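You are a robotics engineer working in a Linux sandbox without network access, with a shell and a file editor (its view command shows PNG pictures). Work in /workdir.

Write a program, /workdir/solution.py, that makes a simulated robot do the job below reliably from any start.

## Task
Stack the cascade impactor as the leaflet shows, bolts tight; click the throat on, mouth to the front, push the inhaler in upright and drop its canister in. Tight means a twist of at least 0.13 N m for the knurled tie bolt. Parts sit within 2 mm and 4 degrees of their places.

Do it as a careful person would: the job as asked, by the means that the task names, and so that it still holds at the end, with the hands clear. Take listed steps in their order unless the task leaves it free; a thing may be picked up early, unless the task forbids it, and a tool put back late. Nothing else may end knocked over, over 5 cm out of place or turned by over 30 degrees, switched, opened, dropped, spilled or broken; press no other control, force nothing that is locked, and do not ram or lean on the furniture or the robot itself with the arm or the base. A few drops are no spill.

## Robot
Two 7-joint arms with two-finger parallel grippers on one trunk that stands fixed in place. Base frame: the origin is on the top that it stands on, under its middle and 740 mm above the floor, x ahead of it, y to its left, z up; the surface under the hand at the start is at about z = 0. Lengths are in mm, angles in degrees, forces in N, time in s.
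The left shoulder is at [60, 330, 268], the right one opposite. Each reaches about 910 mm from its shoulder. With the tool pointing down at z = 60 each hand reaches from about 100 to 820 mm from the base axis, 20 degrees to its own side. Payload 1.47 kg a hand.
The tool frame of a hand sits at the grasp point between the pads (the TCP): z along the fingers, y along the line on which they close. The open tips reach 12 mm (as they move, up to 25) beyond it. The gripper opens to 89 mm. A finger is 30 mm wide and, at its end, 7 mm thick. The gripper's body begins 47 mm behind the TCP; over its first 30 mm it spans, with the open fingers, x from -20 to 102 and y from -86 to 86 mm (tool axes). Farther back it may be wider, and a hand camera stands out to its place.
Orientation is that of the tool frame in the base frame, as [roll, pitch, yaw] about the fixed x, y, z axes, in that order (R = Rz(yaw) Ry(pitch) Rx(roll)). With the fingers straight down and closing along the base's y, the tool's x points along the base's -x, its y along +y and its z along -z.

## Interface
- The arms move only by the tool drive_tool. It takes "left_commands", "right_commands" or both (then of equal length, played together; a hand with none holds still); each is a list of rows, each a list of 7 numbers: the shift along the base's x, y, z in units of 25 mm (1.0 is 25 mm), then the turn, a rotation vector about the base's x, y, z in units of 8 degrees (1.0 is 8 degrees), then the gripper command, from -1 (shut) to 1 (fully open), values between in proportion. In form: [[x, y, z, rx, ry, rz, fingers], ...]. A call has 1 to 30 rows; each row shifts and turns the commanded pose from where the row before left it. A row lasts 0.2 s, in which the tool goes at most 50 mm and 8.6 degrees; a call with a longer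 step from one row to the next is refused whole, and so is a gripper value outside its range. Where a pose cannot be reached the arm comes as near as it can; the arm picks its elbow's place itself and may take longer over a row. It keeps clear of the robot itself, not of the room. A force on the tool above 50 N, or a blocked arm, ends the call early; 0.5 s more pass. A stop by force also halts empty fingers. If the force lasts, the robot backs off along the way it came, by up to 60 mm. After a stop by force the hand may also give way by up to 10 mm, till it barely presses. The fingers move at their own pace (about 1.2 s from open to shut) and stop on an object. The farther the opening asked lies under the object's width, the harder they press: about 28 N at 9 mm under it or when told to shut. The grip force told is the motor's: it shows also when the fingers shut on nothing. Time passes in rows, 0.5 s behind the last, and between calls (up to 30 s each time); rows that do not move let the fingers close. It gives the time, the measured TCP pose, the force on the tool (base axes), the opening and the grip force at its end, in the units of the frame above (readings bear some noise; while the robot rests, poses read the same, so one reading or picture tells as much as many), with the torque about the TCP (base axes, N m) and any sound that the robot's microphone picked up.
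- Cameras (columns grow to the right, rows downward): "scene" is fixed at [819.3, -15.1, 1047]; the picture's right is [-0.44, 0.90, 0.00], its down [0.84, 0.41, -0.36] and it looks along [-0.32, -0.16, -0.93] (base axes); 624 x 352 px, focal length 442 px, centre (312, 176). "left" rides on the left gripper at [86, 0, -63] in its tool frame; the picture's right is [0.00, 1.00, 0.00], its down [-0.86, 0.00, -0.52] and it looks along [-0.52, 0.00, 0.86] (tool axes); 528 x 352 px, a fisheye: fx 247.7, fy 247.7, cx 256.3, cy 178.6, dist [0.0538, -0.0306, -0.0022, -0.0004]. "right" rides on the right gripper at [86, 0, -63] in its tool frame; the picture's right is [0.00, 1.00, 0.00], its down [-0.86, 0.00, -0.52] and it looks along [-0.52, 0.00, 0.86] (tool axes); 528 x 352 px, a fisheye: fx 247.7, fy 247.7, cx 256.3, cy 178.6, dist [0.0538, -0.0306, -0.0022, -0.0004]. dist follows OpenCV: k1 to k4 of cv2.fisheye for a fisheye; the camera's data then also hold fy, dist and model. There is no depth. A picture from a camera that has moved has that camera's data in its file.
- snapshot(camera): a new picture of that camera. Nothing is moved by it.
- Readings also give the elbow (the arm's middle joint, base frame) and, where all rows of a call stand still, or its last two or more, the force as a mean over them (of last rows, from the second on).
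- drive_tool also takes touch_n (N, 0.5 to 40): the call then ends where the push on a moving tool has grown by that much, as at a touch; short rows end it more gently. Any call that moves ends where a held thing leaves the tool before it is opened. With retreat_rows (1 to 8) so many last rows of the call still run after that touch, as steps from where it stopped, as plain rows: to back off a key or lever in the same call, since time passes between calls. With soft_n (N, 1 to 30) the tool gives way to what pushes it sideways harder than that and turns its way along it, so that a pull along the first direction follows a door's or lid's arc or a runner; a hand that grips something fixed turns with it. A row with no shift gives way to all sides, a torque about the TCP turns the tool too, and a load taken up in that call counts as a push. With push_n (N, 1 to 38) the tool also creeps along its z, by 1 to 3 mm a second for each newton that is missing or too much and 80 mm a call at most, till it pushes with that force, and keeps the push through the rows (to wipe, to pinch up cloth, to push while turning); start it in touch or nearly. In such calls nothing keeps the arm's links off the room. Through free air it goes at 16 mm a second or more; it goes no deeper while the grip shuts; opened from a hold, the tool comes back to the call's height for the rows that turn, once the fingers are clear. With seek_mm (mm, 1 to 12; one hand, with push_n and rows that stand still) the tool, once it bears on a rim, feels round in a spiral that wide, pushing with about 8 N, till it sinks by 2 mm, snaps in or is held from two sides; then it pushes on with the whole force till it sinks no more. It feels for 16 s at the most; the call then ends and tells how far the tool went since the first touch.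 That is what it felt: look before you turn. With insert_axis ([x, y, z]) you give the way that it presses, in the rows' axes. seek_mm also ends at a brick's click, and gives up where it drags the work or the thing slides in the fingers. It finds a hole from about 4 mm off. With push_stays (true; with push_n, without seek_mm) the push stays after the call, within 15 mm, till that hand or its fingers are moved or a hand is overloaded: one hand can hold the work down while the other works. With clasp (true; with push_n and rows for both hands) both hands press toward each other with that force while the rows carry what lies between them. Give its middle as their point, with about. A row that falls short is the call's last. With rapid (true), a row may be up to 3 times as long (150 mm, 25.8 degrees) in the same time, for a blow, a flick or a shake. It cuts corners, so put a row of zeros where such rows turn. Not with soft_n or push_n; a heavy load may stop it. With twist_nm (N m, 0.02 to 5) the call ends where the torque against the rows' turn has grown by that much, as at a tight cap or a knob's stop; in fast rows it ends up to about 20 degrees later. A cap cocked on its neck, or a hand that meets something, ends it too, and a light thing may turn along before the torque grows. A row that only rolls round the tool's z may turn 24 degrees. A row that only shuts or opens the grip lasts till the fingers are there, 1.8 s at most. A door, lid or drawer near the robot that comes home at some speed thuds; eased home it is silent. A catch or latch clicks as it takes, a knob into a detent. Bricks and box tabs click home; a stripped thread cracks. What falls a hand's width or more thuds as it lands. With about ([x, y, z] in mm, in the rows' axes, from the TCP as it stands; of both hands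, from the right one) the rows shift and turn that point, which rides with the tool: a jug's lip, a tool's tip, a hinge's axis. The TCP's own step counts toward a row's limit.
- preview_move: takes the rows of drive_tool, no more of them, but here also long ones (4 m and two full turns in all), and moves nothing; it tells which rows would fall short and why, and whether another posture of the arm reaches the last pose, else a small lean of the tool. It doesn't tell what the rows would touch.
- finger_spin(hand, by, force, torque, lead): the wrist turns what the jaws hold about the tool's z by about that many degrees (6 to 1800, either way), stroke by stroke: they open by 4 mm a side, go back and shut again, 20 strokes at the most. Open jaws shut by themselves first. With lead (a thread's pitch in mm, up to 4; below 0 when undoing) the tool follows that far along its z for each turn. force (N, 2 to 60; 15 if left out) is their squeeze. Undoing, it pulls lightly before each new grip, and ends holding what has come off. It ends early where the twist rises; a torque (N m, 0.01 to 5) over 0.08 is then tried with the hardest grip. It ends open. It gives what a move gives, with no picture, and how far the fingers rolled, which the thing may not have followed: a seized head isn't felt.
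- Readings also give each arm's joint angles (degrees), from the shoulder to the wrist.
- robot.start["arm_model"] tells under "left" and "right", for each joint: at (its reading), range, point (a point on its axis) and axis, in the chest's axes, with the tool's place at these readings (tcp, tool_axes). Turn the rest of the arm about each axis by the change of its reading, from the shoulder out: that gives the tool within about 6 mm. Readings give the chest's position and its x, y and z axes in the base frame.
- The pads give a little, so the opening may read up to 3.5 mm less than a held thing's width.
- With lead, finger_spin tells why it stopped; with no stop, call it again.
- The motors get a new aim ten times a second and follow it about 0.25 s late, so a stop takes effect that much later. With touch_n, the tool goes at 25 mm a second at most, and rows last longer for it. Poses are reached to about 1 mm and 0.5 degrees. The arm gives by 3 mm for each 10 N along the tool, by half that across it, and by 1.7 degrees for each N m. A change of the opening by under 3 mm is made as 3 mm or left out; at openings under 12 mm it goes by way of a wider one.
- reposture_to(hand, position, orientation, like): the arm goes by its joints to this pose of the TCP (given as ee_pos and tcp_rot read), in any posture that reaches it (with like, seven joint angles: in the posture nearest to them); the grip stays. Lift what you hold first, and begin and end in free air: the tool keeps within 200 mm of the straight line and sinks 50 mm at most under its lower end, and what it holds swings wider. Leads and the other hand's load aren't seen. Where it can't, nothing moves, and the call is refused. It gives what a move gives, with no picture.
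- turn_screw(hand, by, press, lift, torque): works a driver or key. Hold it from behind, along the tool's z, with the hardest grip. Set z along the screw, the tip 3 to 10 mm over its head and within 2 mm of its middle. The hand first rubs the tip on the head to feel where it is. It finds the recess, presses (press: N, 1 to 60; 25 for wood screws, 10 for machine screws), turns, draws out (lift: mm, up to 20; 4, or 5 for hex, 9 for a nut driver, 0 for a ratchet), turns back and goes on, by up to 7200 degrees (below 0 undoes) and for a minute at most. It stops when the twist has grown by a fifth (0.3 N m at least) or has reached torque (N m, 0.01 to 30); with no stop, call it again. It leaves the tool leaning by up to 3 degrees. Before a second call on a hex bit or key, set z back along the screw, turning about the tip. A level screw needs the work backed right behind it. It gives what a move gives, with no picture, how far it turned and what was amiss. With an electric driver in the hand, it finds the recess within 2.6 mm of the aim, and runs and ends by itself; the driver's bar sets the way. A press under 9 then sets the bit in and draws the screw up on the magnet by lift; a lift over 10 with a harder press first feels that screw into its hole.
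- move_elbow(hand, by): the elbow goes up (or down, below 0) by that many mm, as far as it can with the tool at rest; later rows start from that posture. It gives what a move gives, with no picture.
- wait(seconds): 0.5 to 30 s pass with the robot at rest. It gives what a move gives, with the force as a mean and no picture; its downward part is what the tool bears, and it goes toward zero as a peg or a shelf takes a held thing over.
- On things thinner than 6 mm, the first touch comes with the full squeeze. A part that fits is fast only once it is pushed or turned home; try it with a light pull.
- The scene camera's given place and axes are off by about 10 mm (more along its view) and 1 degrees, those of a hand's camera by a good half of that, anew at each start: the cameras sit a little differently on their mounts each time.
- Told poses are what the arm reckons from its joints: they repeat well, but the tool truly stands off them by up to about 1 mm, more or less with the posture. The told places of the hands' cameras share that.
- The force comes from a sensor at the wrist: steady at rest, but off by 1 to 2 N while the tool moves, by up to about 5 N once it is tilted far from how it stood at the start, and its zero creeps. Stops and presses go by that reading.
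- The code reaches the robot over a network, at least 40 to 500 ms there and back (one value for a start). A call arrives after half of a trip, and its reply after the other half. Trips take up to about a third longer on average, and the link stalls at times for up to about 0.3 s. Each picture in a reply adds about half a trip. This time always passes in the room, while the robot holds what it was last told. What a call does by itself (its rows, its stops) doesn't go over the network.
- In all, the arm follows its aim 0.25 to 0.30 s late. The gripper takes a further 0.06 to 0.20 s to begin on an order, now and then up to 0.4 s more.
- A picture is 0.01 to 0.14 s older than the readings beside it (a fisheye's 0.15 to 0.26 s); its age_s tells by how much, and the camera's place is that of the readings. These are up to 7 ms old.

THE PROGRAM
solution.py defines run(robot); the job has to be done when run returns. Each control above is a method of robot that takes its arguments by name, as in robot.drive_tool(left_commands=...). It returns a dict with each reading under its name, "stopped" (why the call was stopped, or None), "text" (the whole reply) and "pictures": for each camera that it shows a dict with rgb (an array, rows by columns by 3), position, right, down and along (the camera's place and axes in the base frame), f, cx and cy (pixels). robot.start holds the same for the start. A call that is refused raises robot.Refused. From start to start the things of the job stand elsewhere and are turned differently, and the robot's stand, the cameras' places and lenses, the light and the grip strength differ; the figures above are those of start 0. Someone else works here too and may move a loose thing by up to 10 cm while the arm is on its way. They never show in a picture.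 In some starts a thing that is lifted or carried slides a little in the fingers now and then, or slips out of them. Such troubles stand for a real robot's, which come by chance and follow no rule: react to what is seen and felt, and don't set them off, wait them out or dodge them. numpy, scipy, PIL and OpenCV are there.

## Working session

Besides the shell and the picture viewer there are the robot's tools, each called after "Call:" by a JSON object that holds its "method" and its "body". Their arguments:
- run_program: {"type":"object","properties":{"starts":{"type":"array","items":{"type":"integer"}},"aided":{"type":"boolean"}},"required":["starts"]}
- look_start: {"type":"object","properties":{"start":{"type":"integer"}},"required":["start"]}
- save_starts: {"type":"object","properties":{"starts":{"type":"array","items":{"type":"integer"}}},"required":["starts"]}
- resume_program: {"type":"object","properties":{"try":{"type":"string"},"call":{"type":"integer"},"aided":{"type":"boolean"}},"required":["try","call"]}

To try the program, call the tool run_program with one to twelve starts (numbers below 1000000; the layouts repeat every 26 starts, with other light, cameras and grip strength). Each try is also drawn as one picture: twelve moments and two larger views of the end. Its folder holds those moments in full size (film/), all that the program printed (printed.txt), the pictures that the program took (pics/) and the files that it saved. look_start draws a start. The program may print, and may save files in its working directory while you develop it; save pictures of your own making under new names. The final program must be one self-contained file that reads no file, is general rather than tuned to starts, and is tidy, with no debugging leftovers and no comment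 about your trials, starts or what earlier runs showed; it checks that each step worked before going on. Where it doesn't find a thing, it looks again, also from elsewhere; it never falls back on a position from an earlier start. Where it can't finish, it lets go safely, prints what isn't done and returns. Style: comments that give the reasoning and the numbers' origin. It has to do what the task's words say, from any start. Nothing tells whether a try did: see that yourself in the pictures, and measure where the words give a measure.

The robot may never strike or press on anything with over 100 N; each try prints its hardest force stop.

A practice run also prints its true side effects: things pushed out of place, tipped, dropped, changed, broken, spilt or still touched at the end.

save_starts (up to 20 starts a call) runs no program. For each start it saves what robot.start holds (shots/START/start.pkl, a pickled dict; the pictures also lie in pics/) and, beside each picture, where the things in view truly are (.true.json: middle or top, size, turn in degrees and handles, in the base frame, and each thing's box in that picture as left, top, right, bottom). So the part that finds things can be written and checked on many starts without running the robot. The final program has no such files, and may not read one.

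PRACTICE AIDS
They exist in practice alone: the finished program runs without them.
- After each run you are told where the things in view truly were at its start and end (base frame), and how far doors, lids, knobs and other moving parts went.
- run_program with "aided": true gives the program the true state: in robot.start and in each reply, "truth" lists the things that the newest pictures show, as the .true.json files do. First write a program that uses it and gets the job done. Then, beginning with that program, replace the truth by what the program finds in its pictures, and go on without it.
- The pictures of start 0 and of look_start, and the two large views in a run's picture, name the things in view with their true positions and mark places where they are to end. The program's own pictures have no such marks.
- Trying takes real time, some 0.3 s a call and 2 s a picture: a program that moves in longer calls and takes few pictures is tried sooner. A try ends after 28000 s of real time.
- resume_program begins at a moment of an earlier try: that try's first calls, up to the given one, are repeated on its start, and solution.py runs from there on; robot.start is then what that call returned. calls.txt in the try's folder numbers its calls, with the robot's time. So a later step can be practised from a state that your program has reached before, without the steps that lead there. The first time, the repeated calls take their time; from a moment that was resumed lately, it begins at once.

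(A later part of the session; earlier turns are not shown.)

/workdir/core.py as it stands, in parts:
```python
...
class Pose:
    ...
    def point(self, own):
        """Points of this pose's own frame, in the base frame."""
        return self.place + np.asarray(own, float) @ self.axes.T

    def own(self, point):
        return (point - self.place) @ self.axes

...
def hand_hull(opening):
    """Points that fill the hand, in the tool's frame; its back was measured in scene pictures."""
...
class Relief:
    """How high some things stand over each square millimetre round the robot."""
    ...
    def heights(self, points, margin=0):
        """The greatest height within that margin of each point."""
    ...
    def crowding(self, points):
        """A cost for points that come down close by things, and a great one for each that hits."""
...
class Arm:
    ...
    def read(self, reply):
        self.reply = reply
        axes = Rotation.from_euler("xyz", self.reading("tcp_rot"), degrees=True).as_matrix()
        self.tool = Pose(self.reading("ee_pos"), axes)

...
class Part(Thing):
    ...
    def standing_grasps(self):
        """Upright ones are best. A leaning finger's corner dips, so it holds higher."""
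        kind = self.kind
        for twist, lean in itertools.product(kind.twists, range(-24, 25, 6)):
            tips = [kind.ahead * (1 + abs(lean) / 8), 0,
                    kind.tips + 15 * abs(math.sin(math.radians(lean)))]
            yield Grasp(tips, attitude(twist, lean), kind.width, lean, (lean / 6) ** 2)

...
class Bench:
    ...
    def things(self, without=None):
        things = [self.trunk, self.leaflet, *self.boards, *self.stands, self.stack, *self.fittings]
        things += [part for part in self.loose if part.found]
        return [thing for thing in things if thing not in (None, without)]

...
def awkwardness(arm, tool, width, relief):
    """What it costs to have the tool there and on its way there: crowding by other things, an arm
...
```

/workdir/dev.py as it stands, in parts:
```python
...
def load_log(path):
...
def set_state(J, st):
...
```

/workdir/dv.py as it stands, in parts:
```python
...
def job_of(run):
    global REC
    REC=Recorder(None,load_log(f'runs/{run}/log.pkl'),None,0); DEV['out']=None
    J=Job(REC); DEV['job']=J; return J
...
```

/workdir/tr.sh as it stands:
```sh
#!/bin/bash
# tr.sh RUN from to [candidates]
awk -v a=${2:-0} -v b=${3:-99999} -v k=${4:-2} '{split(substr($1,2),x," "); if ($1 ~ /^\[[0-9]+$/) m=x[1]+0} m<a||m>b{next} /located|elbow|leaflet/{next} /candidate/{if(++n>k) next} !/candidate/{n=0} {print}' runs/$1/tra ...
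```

Call:
{"method": "run_program", "body": {"starts": [107,108,109,111], "aided": true}}

```text
start 107: the program ran to its end; ended at 843 s after 325 calls; force stops 0; side effects: none; picture: runs/037_start107/film.png
truly, at the start (base frame, mm): impactor base middle [535.0, -103.0, 26.0], turned 73.0 degrees; black filter cassette middle [610.0, 189.0, 14.0], turned 97.0 degrees; purple impactor stage middle [446.0, -426.0, 19.0], turned 90.0 degrees; collection cup middle [617.0, 122.0, 14.0], turned 97.0 degrees; blue impactor stage middle [533.0, -426.0, 19.0], turned 90.0 degrees; collection cup middle [625.0, 54.0, 14.0], turned 97.0 degrees; green impactor stage middle [446.0, -340.0, 19.0], turned 90.0 degrees; collection cup middle [620.0, -255.0, 14.0], turned 90.0 degrees; yellow impactor stage middle [533.0, -254.0, 19.0], turned 90.0 degrees; collection cup middle [620.0, -340.0, 14.0], turned 90.0 degrees; orange impactor stage middle [446.0, -254.0, 19.0], turned 90.0 degrees; collection cup middle [620.0, -425.0, 14.0], turned 90.0 degrees; red impactor stage middle [533.0, -340.0, 19.0], turned 90.0 degrees; inlet cone middle [449.0, 70.0, 26.0], turned 97.0 degrees; test inhaler middle [548.0, 58.0, 36.0], turned 97.0 degrees; test canister middle [540.0, 155.0, 36.0], turned 97.0 degrees
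truly, at the end (base frame, mm): impactor base middle [535.0, -103.0, 26.0], turned 73.0 degrees; black filter cassette middle [609.0, 190.0, 14.0], turned 132.0 degrees; purple impactor stage middle [446.0, -426.0, 19.0], turned 90.0 degrees; collection cup middle [617.0, 122.0, 14.0], turned 97.0 degrees; blue impactor stage middle [533.0, -426.0, 19.0], turned 90.0 degrees; collection cup middle [625.0, 54.0, 14.0], turned 97.0 degrees; green impactor stage middle [446.0, -340.0, 19.0], turned -65.0 degrees; collection cup middle [620.0, -255.0, 14.0], turned 90.0 degrees; yellow impactor stage middle [533.0, -254.0, 19.0], turned 90.0 degrees; collection cup middle [620.0, -340.0, 14.0], turned 90.0 degrees; orange impactor stage middle [446.0, -254.0, 19.0], turned 90.0 degrees; collection cup middle [620.0, -425.0, 14.0], turned 90.0 degrees; red impactor stage middle [533.0, -340.0, 19.0], turned 90.0 degrees; inlet cone middle [505.0, -8.0, 18.0], turned 165.0 degrees; test inhaler middle [550.0, 61.0, 36.0], turned 108.0 degrees; test canister middle [540.0, 155.0, 36.0], turned -26.0 degrees
The canister has slipped out of the fingers.
calls 325 real 1709 cpu 340

start 108: the program ran to its end; ended at 1349 s after 374 calls; force stops 0; side effects: none; picture: runs/037_start108/film.png
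truly, at the start (base frame, mm): impactor base middle [517.0, -95.0, 26.0], turned 91.0 degrees; black filter cassette middle [596.0, 201.0, 14.0], turned 100.0 degrees; purple impactor stage middle [453.0, -434.0, 19.0], turned 93.0 degrees; collection cup middle [608.0, 134.0, 14.0], turned 100.0 degrees; blue impactor stage middle [540.0, -428.0, 19.0], turned 93.0 degrees; collection cup middle [620.0, 68.0, 14.0], turned 100.0 degrees; green impactor stage middle [448.0, -348.0, 19.0], turned 93.0 degrees; collection cup middle [617.0, -252.0, 14.0], turned 93.0 degrees; yellow impactor stage middle [530.0, -257.0, 19.0], turned 93.0 degrees; collection cup middle [622.0, -337.0, 14.0], turned 93.0 degrees; orange impactor stage middle [443.0, -262.0, 19.0], turned 93.0 degrees; collection cup middle [627.0, -422.0, 14.0], turned 93.0 degrees; red impactor stage middle [535.0, -343.0, 19.0], turned 93.0 degrees; inlet cone middle [444.0, 72.0, 26.0], turned 100.0 degrees; test inhaler middle [542.0, 67.0, 36.0], turned 100.0 degrees; test canister middle [529.0, 163.0, 36.0], turned 100.0 degrees
truly, at the end (base frame, mm): impactor base middle [517.0, -95.0, 26.0], turned 91.0 degrees; black filter cassette middle [596.0, 201.0, 14.0], turned 100.0 degrees; purple impactor stage middle [453.0, -434.0, 19.0], turned 93.0 degrees; collection cup middle [608.0, 134.0, 14.0], turned 100.0 degrees; blue impactor stage middle [540.0, -428.0, 19.0], turned 93.0 degrees; collection cup middle [620.0, 68.0, 14.0], turned 100.0 degrees; green impactor stage middle [448.0, -348.0, 19.0], turned 93.0 degrees; collection cup middle [617.0, -252.0, 14.0], turned 93.0 degrees; yellow impactor stage middle [530.0, -257.0, 19.0], turned 93.0 degrees; collection cup middle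 [622.0, -337.0, 14.0], turned 93.0 degrees; orange impactor stage middle [443.0, -262.0, 19.0], turned 93.0 degrees; collection cup middle [627.0, -422.0, 14.0], turned 93.0 degrees; red impactor stage middle [535.0, -343.0, 19.0], turned 93.0 degrees; inlet cone middle [444.0, 72.0, 26.0], turned 100.0 degrees; test inhaler middle [542.0, 67.0, 36.0], turned 100.0 degrees; test canister middle [529.0, 163.0, 36.0], turned 100.0 degrees
calls 374 real 3441 cpu 1613

start 109: the program ran to its end; ended at 778 s after 263 calls; force stops 0; side effects: none; picture: runs/037_start109/film.png
truly, at the start (base frame, mm): impactor base middle [536.0, -112.0, 26.0], turned 91.0 degrees; black filter cassette middle [619.0, 182.0, 14.0], turned 92.0 degrees; purple impactor stage middle [442.0, -439.0, 19.0], turned 92.0 degrees; collection cup middle [622.0, 114.0, 14.0], turned 92.0 degrees; blue impactor stage middle [529.0, -436.0, 19.0], turned 92.0 degrees; collection cup middle [624.0, 46.0, 14.0], turned 92.0 degrees; green impactor stage middle [439.0, -353.0, 19.0], turned 92.0 degrees; collection cup middle [610.0, -262.0, 14.0], turned 92.0 degrees; yellow impactor stage middle [523.0, -264.0, 19.0], turned 92.0 degrees; collection cup middle [613.0, -347.0, 14.0], turned 92.0 degrees; orange impactor stage middle [436.0, -267.0, 19.0], turned 92.0 degrees; collection cup middle [616.0, -432.0, 14.0], turned 92.0 degrees; red impactor stage middle [526.0, -350.0, 19.0], turned 92.0 degrees; inlet cone middle [450.0, 76.0, 26.0], turned 92.0 degrees; test inhaler middle [547.0, 56.0, 36.0], turned 92.0 degrees; test canister middle [547.0, 153.0, 36.0], turned 92.0 degrees
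truly, at the end (base frame, mm): impactor base middle [536.0, -112.0, 26.0], turned 91.0 degrees; black filter cassette middle [619.0, 182.0, 14.0], turned 92.0 degrees; purple impactor stage middle [442.0, -439.0, 19.0], turned 92.0 degrees; collection cup middle [622.0, 114.0, 14.0], turned 92.0 degrees; blue impactor stage middle [529.0, -436.0, 19.0], turned 92.0 degrees; collection cup middle [624.0, 46.0, 14.0], turned 92.0 degrees; green impactor stage middle [439.0, -353.0, 19.0], turned 92.0 degrees; collection cup middle [611.0, -262.0, 14.0], turned 92.0 degrees; yellow impactor stage middle [523.0, -264.0, 19.0], turned 61.0 degrees; collection cup middle [613.0, -347.0, 14.0], turned 92.0 degrees; orange impactor stage middle [436.0, -267.0, 19.0], turned 92.0 degrees; collection cup middle [616.0, -432.0, 14.0], turned 92.0 degrees; red impactor stage middle [526.0, -350.0, 19.0], turned 92.0 degrees; inlet cone middle [463.0, 75.0, 26.0], turned 110.0 degrees; test inhaler middle [548.0, 56.0, 36.0], turned 93.0 degrees; test canister middle [547.0, 153.0, 36.0], turned 92.0 degrees
calls 263 real 1579 cpu 319

start 111: the program ran to its end; ended at 1521 s after 457 calls; force stops 0; side effects: none; picture: runs/037_start111/film.png
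truly, at the start (base frame, mm): impactor base middle [493.0, -105.0, 26.0], turned 102.0 degrees; black filter cassette middle [628.0, 191.0, 14.0], turned 93.0 degrees; purple impactor stage middle [427.0, -427.0, 19.0], turned 85.0 degrees; collection cup middle [632.0, 123.0, 14.0], turned 93.0 degrees; blue impactor stage middle [513.0, -435.0, 19.0], turned 85.0 degrees; collection cup middle [635.0, 56.0, 14.0], turned 93.0 degrees; green impactor stage middle [434.0, -342.0, 19.0], turned 85.0 degrees; collection cup middle [615.0, -272.0, 14.0], turned 85.0 degrees; yellow impactor stage middle [528.0, -264.0, 19.0], turned 85.0 degrees; collection cup middle [607.0, -357.0, 14.0], turned 85.0 degrees; orange impactor stage middle [442.0, -256.0, 19.0], turned 85.0 degrees; collection cup middle [600.0, -442.0, 14.0], turned 85.0 degrees; red impactor stage middle [521.0, -349.0, 19.0], turned 85.0 degrees; inlet cone middle [461.0, 82.0, 26.0], turned 93.0 degrees; test inhaler middle [558.0, 65.0, 36.0], turned 93.0 degrees; test canister middle [557.0, 162.0, 36.0], turned 93.0 degrees
truly, at the end (base frame, mm): impactor base middle [493.0, -105.0, 26.0], turned 102.0 degrees; black filter cassette middle [628.0, 191.0, 14.0], turned 93.0 degrees; purple impactor stage middle [427.0, -427.0, 19.0], turned 85.0 degrees; collection cup middle [632.0, 123.0, 14.0], turned 93.0 degrees; blue impactor stage middle [513.0, -435.0, 19.0], turned 85.0 degrees; collection cup middle [635.0, 56.0, 14.0], turned 93.0 degrees; green impactor stage middle [434.0, -342.0, 19.0], turned 85.0 degrees; collection cup middle [615.0, -272.0, 14.0], turned 85.0 degrees; yellow impactor stage middle [528.0, -264.0, 19.0], turned 85.0 degrees; collection cup middle [607.0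, -357.0, 14.0], turned 85.0 degrees; orange impactor stage middle [442.0, -256.0, 19.0], turned 85.0 degrees; collection cup middle [600.0, -442.0, 14.0], turned 85.0 degrees; red impactor stage middle [521.0, -349.0, 19.0], turned 85.0 degrees; inlet cone middle [461.0, 82.0, 26.0], turned 93.0 degrees; test inhaler middle [558.0, 65.0, 36.0], turned 93.0 degrees; test canister middle [554.0, 160.0, 36.0], turned 178.0 degrees
calls 457 real 3487 cpu 1404
```

```bash
cd /workdir; for s in 107 108; do echo == $s; ./tr.sh 037_start$s 34 9999 1 | grep -vE "^\s*(File|raise|self\.|J\.|return|arm|\^)|  see |stack|set down|felt" | cut -c1-170; done
```

```text
== 107
[34 80] calibrated right [ 1.81 -2.08 -2.1  -0.11  0.39  0.3 ] [0.84 0.85 0.85 0.84 0.84 0.84 0.85] [ 545.15 -105.21    0.  ] -16.49
[34 80]    then [ 1.87 -2.28 -1.83 -0.17  0.36  0.29] [ 545.11 -105.14    0.  ] [ 545.2  -105.39    0.  ]
[34 80] DROP cone
[34 80] plan cone left toll 0 take 9 goal 0 total 10 lean 0 0 roll -49 -49 54 [448.77  69.84   8.  ] tilt 0 0
[43 119]    gripped 54.00 26.70 [0.16 0.3  0.6 ]
[48 128] search cone [511.8  -27.91   0.  ]
[56 148]    candidate [510.54  -0.77  24.08] tilt 137 yaw -51 0.92 24.08 -6.38
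[62 190] found cone [510.46  -0.75  23.54] 137.12 -74.53
[62 190] TRUTH ([510.0, -1.0, 23.0], 'yaw', -165.0, 'tilt', 137, [-24.0, 71.0])
[62 190] plan cone
[62 190] TROUBLE Traceback (most recent call last):
    ~~~~~~~~~^^^^^^^^^^^^^^^^^^^^^^^^^^^^^^^^^^^^^^^^^^^^^^^^^^^^^^^^^^^^^^^^^^^^^^^
    if seat.has(part) or self.bring(part, seat, insert):
                         ~~~~~~~~~~^^^^^^^^^^^^^^^^^^^^
                        ~~~~~~~~~^^^^^^^^^^^^
<run_path>.Trouble: neither hand can take the cone to its place
 ([510.0, -1.0, 23.0], 'yaw', -165.0, 'tilt', 137, [-24.0, 71.0])
[66 218] DROP canister
[66 218] plan canister left toll 0 take 9 goal 0 total 9 lean 0 0 roll 5 5 22.70 [539.9  155.17   8.  ] tilt 0 0
[76 235]    gripped 22.80 27.00 [-0.05 -0.49 -0.17]
[79 242]    stop None thud 34.80
[80 243] search canister [568.64  14.08   0.  ]
[87 257]    candidate [592.46  45.57  26.81] tilt 104 yaw -162 0.88 18.81 -55.04
[94 282] found canister [592.22  45.6   25.97] 104.15 18.49
[94 282] TRUTH ([592.0, 45.0, 27.0], 'yaw', 53.0, 'tilt', 106, [6.0, 47.0])
[94 282] plan canister left toll 13 take 38 goal 63 total 102 lean -6 -20 roll 46 -34 22.70 [ 390.  -167.1   11.7] tilt 104 90
[101 304]    gripped 22.50 27.80 [-0.28 -0.08 -0.75]
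[105 313]    stop stopped in row 9 (left hand): touch None 22.50
[107 316] search canister [ 390.  -167.1    0. ]
[116 335]    candidate [ 389.87 -139.53   11.38] tilt 89 yaw 90 0.69 11.38 -0.57
[122 360] found canister [ 389.73 -140.74   11.83] 90.27 -90.37
[122 360] TRUTH ([390.0, -139.0, 11.0], 'yaw', 0.0, 'tilt', 90, [-2.0, 25.0])
[122 360] plan canister right toll 6 take 15 goal 8 total 26 lean -20 70 roll 59 -103 22.70 [390. -50.   0.] tilt 90 0
[131 377]    gripped 22.50 27.30 [-0.28  0.7   0.29]
[133 380]    stop stopped in row 13 (right hand): the held thing left the tool; the commanded pose is now the measured one None 0.00
[134 382] search canister [359.39 -96.1    0.  ]
[140 395]    candidate [ 380.64 -107.79   11.04] tilt 81 yaw 47 0.65 11.04 -3.38
[146 417] found canister [ 380.06 -109.44   13.53] 84.33 -133.91
[146 417] TRUTH ([381.0, -109.0, 12.0], 'yaw', -43.0, 'tilt', 90, [-2.0, 25.0])
[146 417] plan canister right toll 6 take 15 goal 8 total 26 lean -14 70 roll 12 -102 22.70 [390. -50.   0.] tilt 84 0
[150 429] search canister [ 363.18 -126.87    0.  ]
[156 443]    candidate [428.56 -42.23  11.59] tilt 89 yaw 54 0.62 11.59 -56.10
[164 468] found canister [428.98 -42.36  12.64] 87.14 -126.68
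[164 468] TRUTH ([429.0, -42.0, 12.0], 'yaw', 144.0, 'tilt', 90, [-4.0, 28.0])
[164 468] plan canister right toll 11 take 20 goal 8 total 31 lean -17 70 roll 15 -109 22.70 [360. -20.   0.] tilt 87 0
[171 484]    gripped 22.80 27.90 [-0.39 -0.19 -0.36]
[176 494]    stop stopped in row 8 (right hand): touch None 22.50
[178 497] search canister [360. -20.   0.]
[184 510]    candidate [361.31 -21.1   30.33] tilt 179 yaw -20 0.63 30.33 3.12
[190 529] found canister [361.49 -21.43  27.1 ] 0.00 0.00
[190 529] TRUTH ([361.0, -22.0, 28.0], 'yaw', -26.0, 'tilt', 0, [0.0, 55.0])
[190 529] plan canister right toll 0 take 9 goal 0 total 9 lean 0 0 roll -1 -0 22.70 [539.9  155.17   8.  ] tilt 0 0
[198 543]    gripped 22.80 27.60 [-0.48  0.12  0.13]
[205 553]    stop stopped in row 8 (right hand): touch None 22.80
[208 556]    seated [-0.34  0.18  0.  ]
[208 556] RECOVERED ([540.0, 155.0, 36.0], 'yaw', -26.0, 'tilt', 0, [8.0, 63.0]) [539.9  155.17  35.1 ]
[208 556] DROP filter
[208 556] plan filter left toll 0 take 2 goal 0 total 2 lean 0 0 roll -16 -1 36 [609.7  189.31   8.  ] tilt 0 0
[217 572]    gripped 35.70 27.50 [ 0.93 -0.69  0.4 ]
[222 580] search filter [584.29  28.94   0.  ]
[228 593]    candidate [584.24  32.96  13.49] tilt 1 yaw 0 0.93 5.49 -56.15
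[235 617] found filter [584.45  32.63  13.5 ] 0.00 -150.40
[235 617] TRUTH ([585.0, 33.0, 14.0], 'yaw', 133.0, 'tilt', 0, [8.0, 20.0])
[235 617] plan filter left toll 0 take 64 goal 0 total 64 lean -0 0 roll 14 -1 36 [609.7  189.31   8.  ] tilt 0 0
[244 639]    gripped 35.10 28.20 [-0.24 -0.43 -0.5 ]
[251 649]    stop stopped in row 7 (left hand): touch None 35.10
[254 651]    seated [-0.5   0.99  0.  ]
[254 651] RECOVERED ([609.0, 190.0, 14.0], 'yaw', 132.0, 'tilt', 0, [8.0, 20.0]) [609.7  189.31  13.5 ]
[254 651] DROP green stage
[254 651] plan green stage right toll 1 take 10 goal 0 total 10 lean -6 -6 roll 1 1 53.50 [ 446.08 -339.84    8.  ] tilt 0 0
[265 671]    gripped 54.00 27.20 [-0.27  0.06 -0.71]
[270 678] search green stage [ 509.4 -202.7    0. ]
[276 691]    candidate [ 518.78 -196.45   17.09] tilt 11 yaw -0 0.91 17.09 -17.50
[282 726] found green stage [ 518.51 -196.79   15.41] 10.54 -0.83
[282 726] TRUTH ([518.0, -197.0, 16.0], 'yaw', 131.0, 'tilt', 11, [-2.0, 34.0])
[282 726] plan green stage right toll 3 take 13 goal 0 total 15 lean -1 10 roll 75 -98 53.50 [390. -80.   0.] tilt 11 0
[290 756]    gripped 53.70 27.80 [-0.42 -0.22  0.12]
[294 766]    stop stopped in row 7 (right hand): touch None 53.70
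[296 768] search green stage [390. -80.   0.]
[302 780]    candidate [390.9  -79.37  11.65] tilt 0 yaw -0 0.92 11.65 0.83
[308 807] found green stage [390.91 -79.64  10.65] 0.00 -182.14
[308 807] TRUTH ([391.0, -80.0, 11.0], 'yaw', -22.0, 'tilt', 0, [0.0, 23.0])
[308 807] plan green stage right toll 1 take 10 goal 0 total 10 lean -6 -6 roll 6 1 53.50 [ 446.08 -339.84    8.  ] tilt 0 0
[317 832]    gripped 53.70 27.80 [0.2  0.19 0.29]
[322 840]    stop stopped in row 6 (right hand): touch None 53.70
[325 842]    seated [-0.01  0.52  0.  ]
[325 842] RECOVERED ([446.0, -340.0, 19.0], 'yaw', -65.0, 'tilt', 0, [8.0, 31.0]) [ 446.08 -339.84   18.65]
== 108
[34 88] calibrated right [ 0.4  -3.7  -1.47 -0.1  -0.31  0.28] [0.84 0.84 0.84 0.84 0.84 0.84 0.84] [528.15 -94.55   0.  ] 0.97
[34 88]    then [ 0.61 -4.78 -1.91 -0.36 -0.34  0.21] [528.34 -94.41   0.  ] [528.05 -94.71   0.  ]
[34 88] DROP throat
[34 88] plan throat
[34 88] plan throat left toll 7 take 16 goal 0 total 16 lean -10 -10 roll -56 -56 51 [409.65 165.09   8.  ] tilt 0 0
[43 128]    gripped 50.90 27.30 [-0.26  0.01 -0.72]
[47 136]    stop None thud 63.20
[48 137] search throat [510.48  15.3    0.  ]
[54 150]    candidate [386.48   5.24  17.54] tilt 89 yaw 176 0.61 17.54 -0.16
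[61 194] found throat [371.74   5.7   16.37] 90.47 -101.91
[61 194] TRUTH None
[61 194] plan throat left toll 6 take 15 goal 61 total 76 lean -0 0 roll 44 -39 51 [409.4 -81.9  16.2] tilt 90 90
[69 231]    gripped 50.90 27.10 [ 0.1  -0.13 -0.27]
[72 238]    stop stopped in row 8 (left hand): touch None 50.90
[74 241] search throat [409.4 -81.9   0. ]
[81 260]    candidate [ 418.52 -110.06   16.96] tilt 91 yaw -91 0.83 16.96 0.71
[87 303] found throat [ 418.39 -110.36   16.  ] 89.58 78.37
[87 303] TRUTH None
[87 303] plan throat right toll 8 take 17 goal 62 total 79 lean -10 -10 roll 60 81 51 [366.77 -30.96  16.2 ] tilt 90 90
[96 339]    gripped 51.20 27.00 [ 0.69  0.47 -0.59]
[100 346]    stop stopped in row 8 (right hand): touch None 51.20
[102 348] search throat [366.77 -30.96   0.  ]
[109 362]    candidate [390.55 -50.82  16.61] tilt 90 yaw -61 0.89 16.61 0.50
[116 406] found throat [390.22 -51.1   16.28] 88.38 54.07
[116 406] TRUTH None
[116 406] plan throat right toll 5 take 16 goal 60 total 77 lean 12 10 roll -99 97 51 [359.64   5.13  16.2 ] tilt 88 90
[125 440]    gripped 51.20 26.80 [-0.65 -0.38  0.57]
[129 450]    stop stopped in row 7 (right hand): touch None 51.20
[131 453] search throat [359.64   5.13   0.  ]
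[139 475]    candidate [333.21  12.35  17.45] tilt 90 yaw 150 0.84 17.45 1.34
[146 518] found throat [333.11  12.24  16.51] 90.98 -8.97
[146 518] TRUTH None
[146 518] plan throat left toll 7 take 32 goal 62 total 93 lean -9 -10 roll 19 -40 51 [ 430.6 -138.1   16.2] tilt 91 90
[155 557]    gripped 50.90 27.20 [-0.16  0.47 -0.28]
[158 564]    stop stopped in row 9 (left hand): touch None 50.90
[160 566] search throat [ 430.6 -138.1    0. ]
[168 586]    candidate [ 421.1  -110.65   16.68] tilt 90 yaw 89 0.91 16.68 0.48
[174 628] found throat [ 421.   -110.27   16.13] 89.83 -102.83
[174 628] TRUTH None
[174 628] plan throat right toll 7 take 16 goal 62 total 77 lean -10 -10 roll 57 57 51 [ 430.6 -138.1   16.2] tilt 90 90
[182 662]    gripped 51.20 27.50 [ 0.63 -0.09  1.61]
[185 666]    stop stopped in row 7 (right hand): touch None 51.20
[187 668] search throat [ 430.6 -138.1    0. ]
[194 683]    candidate [ 420.97 -112.11   17.19] tilt 91 yaw 89 0.91 17.19 0.83
[200 725] found throat [ 420.95 -111.77   16.11] 89.73 -105.08
[200 725] TRUTH None
[200 725] plan throat right toll 7 take 16 goal 62 total 77 lean -10 -10 roll 58 57 51 [ 430.6 -138.1   16.2] tilt 90 90
[207 752]    gripped 51.20 28.10 [-0.04  0.05  1.31]
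[210 756]    stop stopped in row 7 (right hand): touch None 51.20
[212 759] search throat [ 430.6 -138.1    0. ]
[219 774]    candidate [ 421.01 -112.47   17.  ] tilt 90 yaw 89 0.91 17.00 0.79
[225 817] found throat [ 420.76 -112.08   16.17] 89.18 -130.43
[225 817] TRUTH None
[225 817] plan throat right toll 7 take 16 goal 62 total 77 lean -9 -10 roll 58 57 51 [ 430.6 -138.1   16.2] tilt 89 90
[232 855]    gripped 51.20 27.90 [1.11 0.57 1.34]
[235 859]    stop stopped in row 7 (right hand): touch None 51.20
[237 862] search throat [ 430.6 -138.1    0. ]
[245 878]    candidate [ 420.49 -112.42   17.05] tilt 90 yaw 89 0.91 17.05 0.78
[251 920] found throat [ 420.35 -111.8    16.18] 89.77 -120.93
[251 920] TRUTH None
[251 920] plan throat right toll 7 take 16 goal 62 total 77 lean -10 -10 roll 58 57 51 [ 430.6 -138.1   16.2] tilt 90 90
[258 951]    gripped 50.90 27.40 [-0.46 -0.14  0.15]
[261 956]    stop stopped in row 8 (right hand): touch None 50.90
[263 959] search throat [ 430.6 -138.1    0. ]
[270 973]    candidate [ 421.5  -111.99   16.71] tilt 90 yaw 90 0.90 16.71 0.50
[276 1016] found throat [ 421.26 -111.51   16.11] 89.78 -103.32
[276 1016] TRUTH None
[276 1016] plan throat right toll 7 take 16 goal 62 total 77 lean -10 -10 roll 57 57 51 [ 430.6 -138.1   16.2] tilt 90 90
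[285 1046]    gripped 51.20 27.60 [1.3  1.1  1.92]
[289 1051]    stop stopped in row 8 (right hand): touch None 50.90
[291 1054] search throat [ 430.6 -138.1    0. ]
[298 1068]    candidate [ 422.1  -111.72   17.05] tilt 91 yaw 89 0.90 17.05 0.59
[304 1111] found throat [ 422.16 -111.07   16.2 ] 89.35 -136.33
[304 1111] TRUTH None
[304 1111] plan throat right toll 7 take 16 goal 62 total 77 lean -9 -10 roll 57 57 51 [ 430.6 -138.1   16.2] tilt 89 90
[313 1141]    gripped 51.20 27.30 [ 0.6  -0.53  1.15]
[316 1145]    stop stopped in row 8 (right hand): touch None 51.20
[318 1148] search throat [ 430.6 -138.1    0. ]
[325 1163]    candidate [ 421.37 -112.31   17.08] tilt 90 yaw 90 0.89 17.08 0.81
[331 1206] found throat [ 421.24 -111.9    16.19] 89.22 -136.04
[331 1206] TRUTH None
[331 1206] plan throat right toll 7 take 16 goal 62 total 77 lean -9 -10 roll 58 57 51 [ 430.6 -138.1   16.2] tilt 89 90
[339 1235]    gripped 51.20 27.10 [0.54 0.13 1.32]
[342 1239]    stop stopped in row 7 (right hand): touch None 51.20
[344 1242] search throat [ 430.6 -138.1    0. ]
[351 1256]    candidate [ 420.5  -112.38   16.97] tilt 90 yaw 89 0.90 16.97 0.73
[357 1299] found throat [ 420.24 -111.96   16.22] 88.90 -144.50
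[357 1299] TRUTH None
[357 1299] plan throat right toll 6 take 16 goal 62 total 77 lean -9 -10 roll 57 57 51 [ 430.6 -138.1   16.2] tilt 89 90
[365 1336]    gripped 50.90 27.30 [0.15 0.4  0.93]
[368 1341]    stop stopped in row 7 (right hand): touch None 50.90
[370 1344] TROUBLE Traceback (most recent call last):
    ~~~~~~~~~^^^^^^^^^^^^^^^^^^^^^^^^^^^^^^^^^^^^^^^^^^^^^^^^^^^^^^^^^^^^^^^^^^^^^^^
<run_path>.Trouble: the throat is not in its place
 None
```

```bash
cd /workdir; for s in 109 111; do echo == $s; ./tr.sh 037_start$s 35 9999 0 | grep -vE "^\s*(File|raise|self\.|J\.|return|arm|\^|~|if)|  see |stack|set down|felt|gripped|TRUTH None|touch" | cut -c1-150; done
```

```text
== 109
[35 96] calibrated right [-2.18  1.32 -4.4  -0.8   0.49 -0.14] [0.86 0.86 0.86 0.86 0.86 0.86 0.86] [ 547.13 -113.16    0.  ] 1.13
[35 96]    then [-2.31  0.68 -4.4  -0.98  0.53 -0.15] [ 547.15 -113.17    0.  ] [ 547.16 -113.2     0.  ]
[35 96] DROP bolt
[35 96] plan bolt left toll 1 take 3 goal 0 total 3 lean 6 6 roll -0 -0 21.80 [427.53 234.21   8.  ] tilt 0 0
[47 143]    stop None thud 34.30
[48 144] search bolt [527.79  51.67   0.  ]
[61 199] found bolt [421.14  58.35  10.89] 89.88 -34.51
[61 199] plan bolt right toll 8 take 26 goal 0 total 26 lean 50 -40 roll -88 106 21.80 [427.53 234.21   8.  ] tilt 90 0
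[89 269]    seated [-0.79  0.7   0.  ]
[89 269] RECOVERED None [427.53 234.21  68.1 ]
[89 269] DROP cone
[89 269] plan cone left toll 0 take 9 goal 0 total 10 lean 0 0 roll -55 -55 54 [449.87  74.94   8.  ] tilt 0 0
[92 284] NOT TAKEN
[92 284] DROP inhaler
[92 284] plan inhaler left toll 0 take 12 goal 0 total 16 lean 0 0 roll -149 -149 28.30 [554.93  55.66   8.  ] tilt 0 0
[105 311] search inhaler [567.6  -35.62   0.  ]
[120 379] found inhaler [576.66 -18.21  28.1 ] 0.00 -187.44
[120 379] TRUTH ([576.0, -17.0, 28.0], 'yaw', -98.0, 'tilt', 0, [0.0, 56.0])
[120 379] plan inhaler right toll 1 take 65 goal 0 total 68 lean -6 -6 roll -39 145 28.30 [554.93  55.66   8.  ] tilt 0 0
[138 441]    seated [0.09 0.58 0.  ]
[138 441] RECOVERED ([548.0, 56.0, 36.0], 'yaw', 93.0, 'tilt', 0, [8.0, 64.0]) [547.09  55.34  36.1 ]
[138 441] DROP yellow stage
[138 441] plan yellow stage right toll 0 take 9 goal 0 total 10 lean 0 0 roll 7 7 53.50 [ 523.14 -265.58    8.  ] tilt 0 0
[151 466] search yellow stage [ 540.92 -173.04    0.  ]
[163 509] found yellow stage [ 530.87 -242.75   18.65] 180.00 -160.43
[163 509] TRUTH ([531.0, -242.0, 19.0], 'yaw', 54.0, 'tilt', 180, [8.0, 31.0])
[163 509] plan yellow stage right toll 8 take 17 goal 65 total 85 lean -30 60 roll -2 -98 53.50 [444.68 -40.78  26.95] tilt 180 90
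[175 544] plan yellow stage right toll 8 take 17 goal 65 total 85 lean -30 60 roll -3 -98 53.50 [444.68 -40.78  26.95] tilt 180 90
[185 560] plan yellow stage right toll 8 take 17 goal 65 total 85 lean -30 60 roll -3 -98 53.50 [444.68 -40.78  26.95] tilt 180 90
[199 588] search yellow stage [444.68 -40.78   0.  ]
[211 633] found yellow stage [451.45 -50.71  27.08] 89.56 -240.25
[211 633] TRUTH ([451.0, -50.0, 27.0], 'yaw', 29.0, 'tilt', 90, [-11.0, 65.0])
[211 633] plan yellow stage right toll 11 take 20 goal 5 total 28 lean -30 60 roll -94 -89 53.50 [330. 100.   0.] tilt 90 0
[228 673] search yellow stage [330. 100.   0.]
[244 728] found yellow stage [330.87  99.33  10.65] 0.00 -217.45
[244 728] TRUTH ([331.0, 100.0, 11.0], 'yaw', 98.0, 'tilt', 0, [0.0, 23.0])
[244 728] plan yellow stage right toll 0 take 15 goal 0 total 15 lean 0 0 roll -5 7 53.50 [ 523.14 -265.58    8.  ] tilt 0 0
[263 777]    seated [0.26 0.38 0.  ]
[263 777] RECOVERED ([523.0, -264.0, 19.0], 'yaw', 61.0, 'tilt', 0, [8.0, 31.0]) [ 523.14 -265.58   18.65]
== 111
[35 81] calibrated right [-1.23 -5.6  -0.06 -0.32 -0.05  0.06] [0.83 0.83 0.83 0.83 0.83 0.83 0.83] [ 503.42 -103.89    0.  ] 11.81
[35 81]    then [-1.17 -6.34 -0.49 -0.53 -0.07  0.03] [ 503.44 -104.15    0.  ] [ 503.49 -103.81    0.  ]
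[35 81] DROP canister
[35 81] plan canister left toll 0 take 9 goal 0 total 9 lean 0 0 roll 4 4 22.70 [555.72 160.14   8.  ] tilt 0 0
[49 122] search canister [551.92  21.48   0.  ]
[62 160] found canister [502.18   0.74  13.19] 85.41 14.41
[62 160] TRUTH ([502.0, 2.0, 11.0], 'yaw', 104.0, 'tilt', 90, [-2.0, 25.0])
[62 160] plan canister left toll 13 take 24 goal 5 total 33 lean -25 60 roll -128 -85 22.70 [600. -80.   0.] tilt 85 0
[80 197] search canister [600. -80.   0.]
[94 242] found canister [600.41 -79.52  27.1 ] 0.00 28.00
[94 242] TRUTH ([600.0, -79.0, 28.0], 'yaw', 161.0, 'tilt', 0, [0.0, 55.0])
[94 242] plan canister right toll 1 take 10 goal 0 total 10 lean 6 6 roll 3 0 22.70 [555.72 160.14   8.  ] tilt 0 0
[113 274]    seated [-0.18 -0.41  0.  ]
[113 274] RECOVERED ([555.0, 160.0, 36.0], 'yaw', 178.0, 'tilt', 0, [8.0, 63.0]) [555.72 160.14  35.1 ]
[113 274] DROP throat
[113 274] plan throat
[113 274] plan throat left toll 6 take 15 goal 0 total 15 lean 0 0 roll -66 -66 51 [437.86 177.22   8.  ] tilt 0 0
[129 303] search throat [503.14  14.81   0.  ]
[144 367] found throat [473.09  -9.45  26.26] 91.76 -0.87
[144 367] plan throat right toll 9 take 34 goal 61 total 95 lean 2 0 roll -39 70 30 [345.95  64.34  14.9 ] tilt 92 90
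[158 414] search throat [345.95  64.34   0.  ]
[173 476] found throat [360.24  39.34  26.01] 90.76 -240.15
[173 476] plan throat left toll 1 take 27 goal 61 total 88 lean -1 0 roll -16 48 30 [331.9 -20.   14.9] tilt 91 90
[186 512] search throat [331.9 -20.    0. ]
[199 573] found throat [360.04 -22.08  25.74] 90.54 -180.13
[199 573] plan throat right toll 1 take 11 goal 61 total 72 lean -1 0 roll -45 -80 30 [335.66  54.05  14.9 ] tilt 91 90
[212 619] search throat [335.66  54.05   0.  ]
[226 680] found throat [358.94  39.01  25.95] 90.99 -210.34
[226 680] plan throat left toll 2 take 12 goal 61 total 73 lean -1 0 roll 13 48 30 [331.9 -20.   14.9] tilt 91 90
[240 724] search throat [331.9 -20.    0. ]
[253 783] found throat [361.38 -21.47  25.68] 90.37 -180.30
[253 783] plan throat right toll 1 take 27 goal 61 total 88 lean -0 0 roll -45 -80 30 [335.66  54.05  14.9 ] tilt 90 90
[267 822] search throat [335.66  54.05   0.  ]
[280 881] found throat [359.22  39.23  25.82] 90.54 -209.92
[280 881] plan throat left toll 1 take 27 goal 61 total 88 lean -1 0 roll 14 48 30 [331.9 -20.   14.9] tilt 91 90
[294 917] search throat [331.9 -20.    0. ]
[307 978] found throat [361.94 -20.59  25.71] 90.45 -180.03
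[307 978] plan throat right toll 1 take 27 goal 61 total 88 lean -0 0 roll -45 -80 30 [335.66  54.05  14.9 ] tilt 90 90
[321 1018] search throat [335.66  54.05   0.  ]
[334 1079] found throat [359.37  39.5   25.88] 90.79 -209.28
[334 1079] plan throat left toll 1 take 27 goal 61 total 88 lean -1 0 roll 15 48 30 [331.9 -20.   14.9] tilt 91 90
[347 1121] search throat [331.9 -20.    0. ]
[360 1181] found throat [361.4  -20.55  25.69] 90.34 -179.88
[360 1181] plan throat right toll 1 take 27 goal 61 total 88 lean -0 0 roll -45 -80 30 [335.66  54.05  14.9 ] tilt 90 90
[373 1220] search throat [335.66  54.05   0.  ]
[387 1280] found throat [358.74  39.19  26.11] 91.37 -210.26
[387 1280] plan throat left toll 1 take 26 goal 61 total 88 lean -1 0 roll 14 48 30 [331.9 -20.   14.9] tilt 91 90
[400 1316] search throat [331.9 -20.    0. ]
[413 1376] found throat [362.25 -20.16  25.57] 90.14 -179.90
[413 1376] plan throat right toll 1 take 11 goal 61 total 72 lean -0 0 roll -45 -80 30 [335.66  54.05  14.9 ] tilt 90 90
[425 1409] search throat [335.66  54.05   0.  ]
[440 1472] found throat [359.56  39.2   26.42] 92.17 -210.57
[440 1472] plan throat left toll 1 take 26 goal 61 total 87 lean -2 0 roll 13 48 30 [331.9 -20.   14.9] tilt 92 90
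[453 1516] TROUBLE Traceback (most recent call last):
<run_path>.Trouble: the throat is not in its place
 None
```

```bash
cd /workdir; grep -h "plan throat" runs/036_start1*/trace.txt runs/035_start109/trace.txt | head; ./tr.sh 037_start109 163 199 0; cat > t52.py <<'E'
exec(open('dv.py').read())
for run in ('037_start108','037_start111','037_start107','037_start109'):
    J=job_of(run); set_state(J,load_log(f'runs/{run}/states.pkl')[1][3]); part=J.throat
    here=Relief(J.things()); print(run,part.place,part.yaw)
    for arm in J.arms:
        print(arm.side,[(round(g.yaw),g.slant,round(float(awkwardness(arm,part@g,g.width,here)),0),here.crowding((part@g).point(hand_hull(42)))) for g in part.standing_grasps() if abs(g.slant) in (0,12)])
    g=[g for g in part.standing_grasps() if g.slant==0][0]; P=(part@g).point(hand_hull(42)); hit=P[P[:,2]<here.heights(P)+1]; print(part.own(hit), here.heights(hit))
E
python3 t52.py
```

```text
[34 88] plan throat
[34 88] plan throat left toll 7 take 16 goal 0 total 16 lean -10 -10 roll -55 -55 51 [409.48 165.01   8.  ] tilt 0 0
[116 263] plan throat
[116 263] plan throat left toll 6 take 15 goal 0 total 15 lean 0 0 roll -66 -66 51 [438.1  177.49   8.  ] tilt 0 0
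[638 1184] plan throat left toll 1 take 10 goal 0 total 10 lean 6 6 roll 26 44 30 [ 546.95 -110.67  147.3 ] tilt 0 0
[163 509] found yellow stage [ 530.87 -242.75   18.65] 180.00 -160.43
[163 509] TRUTH ([531.0, -242.0, 19.0], 'yaw', 54.0, 'tilt', 180, [8.0, 31.0])
[163 509] plan yellow stage right toll 8 take 17 goal 65 total 85 lean -30 60 roll -2 -98 53.50 [444.68 -40.78  26.95] tilt 180 90
[165 529]    see yellow stage [0.32 0.09 0.  ] 0.00 0.85
[167 531]    see yellow stage [-0.35  0.01 -0.  ] 0.00 0.76
[172 539]    gripped 54.10 27.60 [ 0.16 -0.38  0.67]
[173 539]    see yellow stage [-0.09  0.48  0.  ] 0.00 0.50
[175 544] plan yellow stage right toll 8 take 17 goal 65 total 85 lean -30 60 roll -3 -98 53.50 [444.68 -40.78  26.95] tilt 180 90
[177 547]    see yellow stage [-0.13  1.01  0.  ] 0.00 0.82
[179 550]    see yellow stage [ 0.25 -0.19  0.  ] 0.00 0.68
[182 556]    gripped 54.10 27.40 [ 0.58 -0.34 -0.43]
[183 556]    see yellow stage [-0.27  1.43  0.  ] 0.00 0.45
[185 560] plan yellow stage right toll 8 take 17 goal 65 total 85 lean -30 60 roll -3 -98 53.50 [444.68 -40.78  26.95] tilt 180 90
[187 564]    see yellow stage [-0.12  1.03  0.  ] 0.00 0.83
[189 566]    see yellow stage [-0.39  0.12 -0.  ] 0.01 0.69
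[193 574]    gripped 54.10 27.30 [0.17 0.01 0.57]
[194 574]    see yellow stage [-0.03  0.18  0.  ] 0.00 0.51
[197 585]    stop stopped in row 9 (right hand): touch None 54.10
[197 585]    set down [-0.14 -0.82 -0.41] [-0.5 -1.7  0.1] [ 71.3  44.4 -14.5 102.  -41.7  74.6 144.6]
[199 588] search yellow stage [444.68 -40.78   0.  ]
037_start108 [409.65 165.09   8.  ] 9.531586963574497
left [(0, -12, 3077.0, np.int64(3064)), (0, 0, 4418.0, np.int64(4414)), (0, 12, 2918.0, np.int64(2914)), (-180, -12, 2914.0, np.int64(2914)), (-180, 0, 4415.0, np.int64(4414)), (-180, 12, 3075.0, np.int64(3064))]
right [(0, -12, 3066.0, np.int64(3064)), (0, 0, 4416.0, np.int64(4414)), (0, 12, 2917.0, np.int64(2914)), (-180, -12, 2914.0, np.int64(2914)), (-180, 0, 4414.0, np.int64(4414)), (-180, 12, 3064.0, np.int64(3064))]
[[  8.5   59.   117.2 ]
 [  8.5   59.   107.47]
 [  8.5   59.    97.74]
 [  8.5   59.    88.02]
 [  8.5   59.    78.29]
 [  0.    59.   117.2 ]
 [  0.    59.   107.47]
 [  0.    59.    97.74]
 [  0.    59.    88.02]
 [  0.    59.    78.29]
 [ -8.5   59.   117.2 ]
 [ -8.5   59.   107.47]
 [ -8.5   59.    97.74]
 [ -8.5   59.    88.02]
 [ -8.5   59.    78.29]
 [ -0.    68.5  117.2 ]
 [ -0.    68.5  107.47]
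 [ -0.    68.5   97.74]
 [ -0.    68.5   88.02]
 [ -0.    68.5   78.29]
 [ -8.5   68.5  117.2 ]
 [ -8.5   68.5  107.47]
 [ -8.5   68.5   97.74]
 [ -8.5   68.5   88.02]
 [ -8.5   68.5   78.29]
 [  6.67  60.   111.92]
 [  6.67  60.    96.92]
 [ -6.67  60.   111.92]
 [ -6.67  60.    96.92]] [128.2 128.2 128.2 128.2 128.2 128.2 128.2 128.2 128.2 128.2 128.2 128.2 128.2 128.2 128.2 128.2 128.2 128.2 128.2 128.2 128.2 128.2 128.2 128.2 128.2 128.2 128.2 128.2
 128.2]
037_start111 [437.86 177.22   8.  ] 2.5540441541528196
left [(0, -12, 3380.0, np.int64(3364)), (0, 0, 5168.0, np.int64(5164)), (0, 12, 2919.0, np.int64(2914)), (-180, -12, 2914.0, np.int64(2914)), (-180, 0, 5164.0, np.int64(5164)), (-180, 12, 3377.0, np.int64(3364))]
right [(0, -12, 3365.0, np.int64(3364)), (0, 0, 5166.0, np.int64(5164)), (0, 12, 2916.0, np.int64(2914)), (-180, -12, 2914.0, np.int64(2914)), (-180, 0, 5164.0, np.int64(5164)), (-180, 12, 3364.0, np.int64(3364))]
[[  8.5   59.   117.2 ]
 [  8.5   59.   107.47]
 [  8.5   59.    97.75]
 [  8.5   59.    88.02]
 [  8.5   59.    78.29]
 [ -0.    59.   117.2 ]
 [ -0.    59.   107.47]
 [ -0.    59.    97.75]
 [ -0.    59.    88.02]
 [ -0.    59.    78.29]
 [ -8.5   59.   117.2 ]
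 [ -8.5   59.   107.47]
 [ -8.5   59.    97.75]
 [ -8.5   59.    88.02]
 [ -8.5   59.    78.29]
 [  8.5   68.5  117.2 ]
 [  8.5   68.5  107.47]
 [  8.5   68.5   97.75]
 [  8.5   68.5   88.02]
 [  8.5   68.5   78.29]
 [ -0.    68.5  117.2 ]
 [ -0.    68.5  107.47]
 [ -0.    68.5   97.75]
 [ -0.    68.5   88.02]
 [ -0.    68.5   78.29]
 [ -8.5   68.5  117.2 ]
 [ -8.5   68.5  107.47]
 [ -8.5   68.5   97.75]
 [ -8.5   68.5   88.02]
 [ -8.5   68.5   78.29]
 [  6.67  60.   111.92]
 [  6.67  60.    96.92]
 [ -6.67  60.   111.92]
 [ -6.67  60.    96.92]] [128.2 128.2 128.2 128.2 128.2 128.2 128.2 128.2 128.2 128.2 128.2 128.2 128.2 128.2 128.2 128.2 128.2 128.2 128.2 128.2 128.2 128.2 128.2 128.2 128.2 128.2 128.2 128.2
 128.2 128.2 128.2 128.2 128.2 128.2]
037_start107 [420.53 164.52   8.  ] 6.592613439277727
left [(0, -12, 2928.0, np.int64(2914)), (0, 0, 5168.0, np.int64(5164)), (0, 12, 3068.0, np.int64(3064)), (-180, -12, 3064.0, np.int64(3064)), (-180, 0, 5164.0, np.int64(5164)), (-180, 12, 2925.0, np.int64(2914))]
right [(0, -12, 2915.0, np.int64(2914)), (0, 0, 5166.0, np.int64(5164)), (0, 12, 3067.0, np.int64(3064)), (-180, -12, 3064.0, np.int64(3064)), (-180, 0, 5164.0, np.int64(5164)), (-180, 12, 2914.0, np.int64(2914))]
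[[  8.5   59.   117.2 ]
 [  8.5   59.   107.47]
 [  8.5   59.    97.74]
 [  8.5   59.    88.02]
 [  8.5   59.    78.29]
 [ -0.    59.   117.2 ]
 [ -0.    59.   107.47]
 [ -0.    59.    97.74]
 [ -0.    59.    88.02]
 [ -0.    59.    78.29]
 [ -8.5   59.   117.2 ]
 [ -8.5   59.   107.47]
 [ -8.5   59.    97.74]
 [ -8.5   59.    88.02]
 [ -8.5   59.    78.29]
 [  8.5   68.5  117.2 ]
 [  8.5   68.5  107.47]
 [  8.5   68.5   97.74]
 [  8.5   68.5   88.02]
 [  8.5   68.5   78.29]
 [ -0.    68.5  117.2 ]
 [ -0.    68.5  107.47]
 [ -0.    68.5   97.74]
 [ -0.    68.5   88.02]
 [ -0.    68.5   78.29]
 [ -8.5   68.5  117.2 ]
 [ -8.5   68.5  107.47]
 [ -8.5   68.5   97.74]
 [ -8.5   68.5   88.02]
 [ -8.5   68.5   78.29]
 [  6.67  60.   111.92]
 [  6.67  60.    96.92]
 [ -6.67  60.   111.92]
 [ -6.67  60.    96.92]] [128.2 128.2 128.2 128.2 128.2 128.2 128.2 128.2 128.2 128.2 128.2 128.2 128.2 128.2 128.2 128.2 128.2 128.2 128.2 128.2 128.2 128.2 128.2 128.2 128.2 128.2 128.2 128.2
 128.2 128.2 128.2 128.2 128.2 128.2]
037_start109 [429.61 171.21   8.  ] 2.1295206285579695
left [(0, -12, 3080.0, np.int64(3064)), (0, 0, 5168.0, np.int64(5164)), (0, 12, 3369.0, np.int64(3364)), (-180, -12, 3364.0, np.int64(3364)), (-180, 0, 5164.0, np.int64(5164)), (-180, 12, 3077.0, np.int64(3064))]
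right [(0, -12, 3065.0, np.int64(3064)), (0, 0, 5166.0, np.int64(5164)), (0, 12, 3366.0, np.int64(3364)), (-180, -12, 3364.0, np.int64(3364)), (-180, 0, 5164.0, np.int64(5164)), (-180, 12, 3064.0, np.int64(3064))]
[[  8.5   59.   117.2 ]
 [  8.5   59.   107.47]
 [  8.5   59.    97.74]
 [  8.5   59.    88.02]
 [  8.5   59.    78.29]
 [ -0.    59.   117.2 ]
 [ -0.    59.   107.47]
 [ -0.    59.    97.74]
 [ -0.    59.    88.02]
 [ -0.    59.    78.29]
 [ -8.5   59.   117.2 ]
 [ -8.5   59.   107.47]
 [ -8.5   59.    97.74]
 [ -8.5   59.    88.02]
 [ -8.5   59.    78.29]
 [  8.5   68.5  117.2 ]
 [  8.5   68.5  107.47]
 [  8.5   68.5   97.74]
 [  8.5   68.5   88.02]
 [  8.5   68.5   78.29]
 [  0.    68.5  117.2 ]
 [  0.    68.5  107.47]
 [  0.    68.5   97.74]
 [  0.    68.5   88.02]
 [  0.    68.5   78.29]
 [ -8.5   68.5  117.2 ]
 [ -8.5   68.5  107.47]
 [ -8.5   68.5   97.74]
 [ -8.5   68.5   88.02]
 [ -8.5   68.5   78.29]
 [  6.67  60.   111.92]
 [  6.67  60.    96.92]
 [ -6.67  60.   111.92]
 [ -6.67  60.    96.92]] [128.2 128.2 128.2 128.2 128.2 128.2 128.2 128.2 128.2 128.2 128.2 128.2 128.2 128.2 128.2 128.2 128.2 128.2 128.2 128.2 128.2 128.2 128.2 128.2 128.2 128.2 128.2 128.2
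 128.2 128.2 128.2 128.2 128.2 128.2]
```

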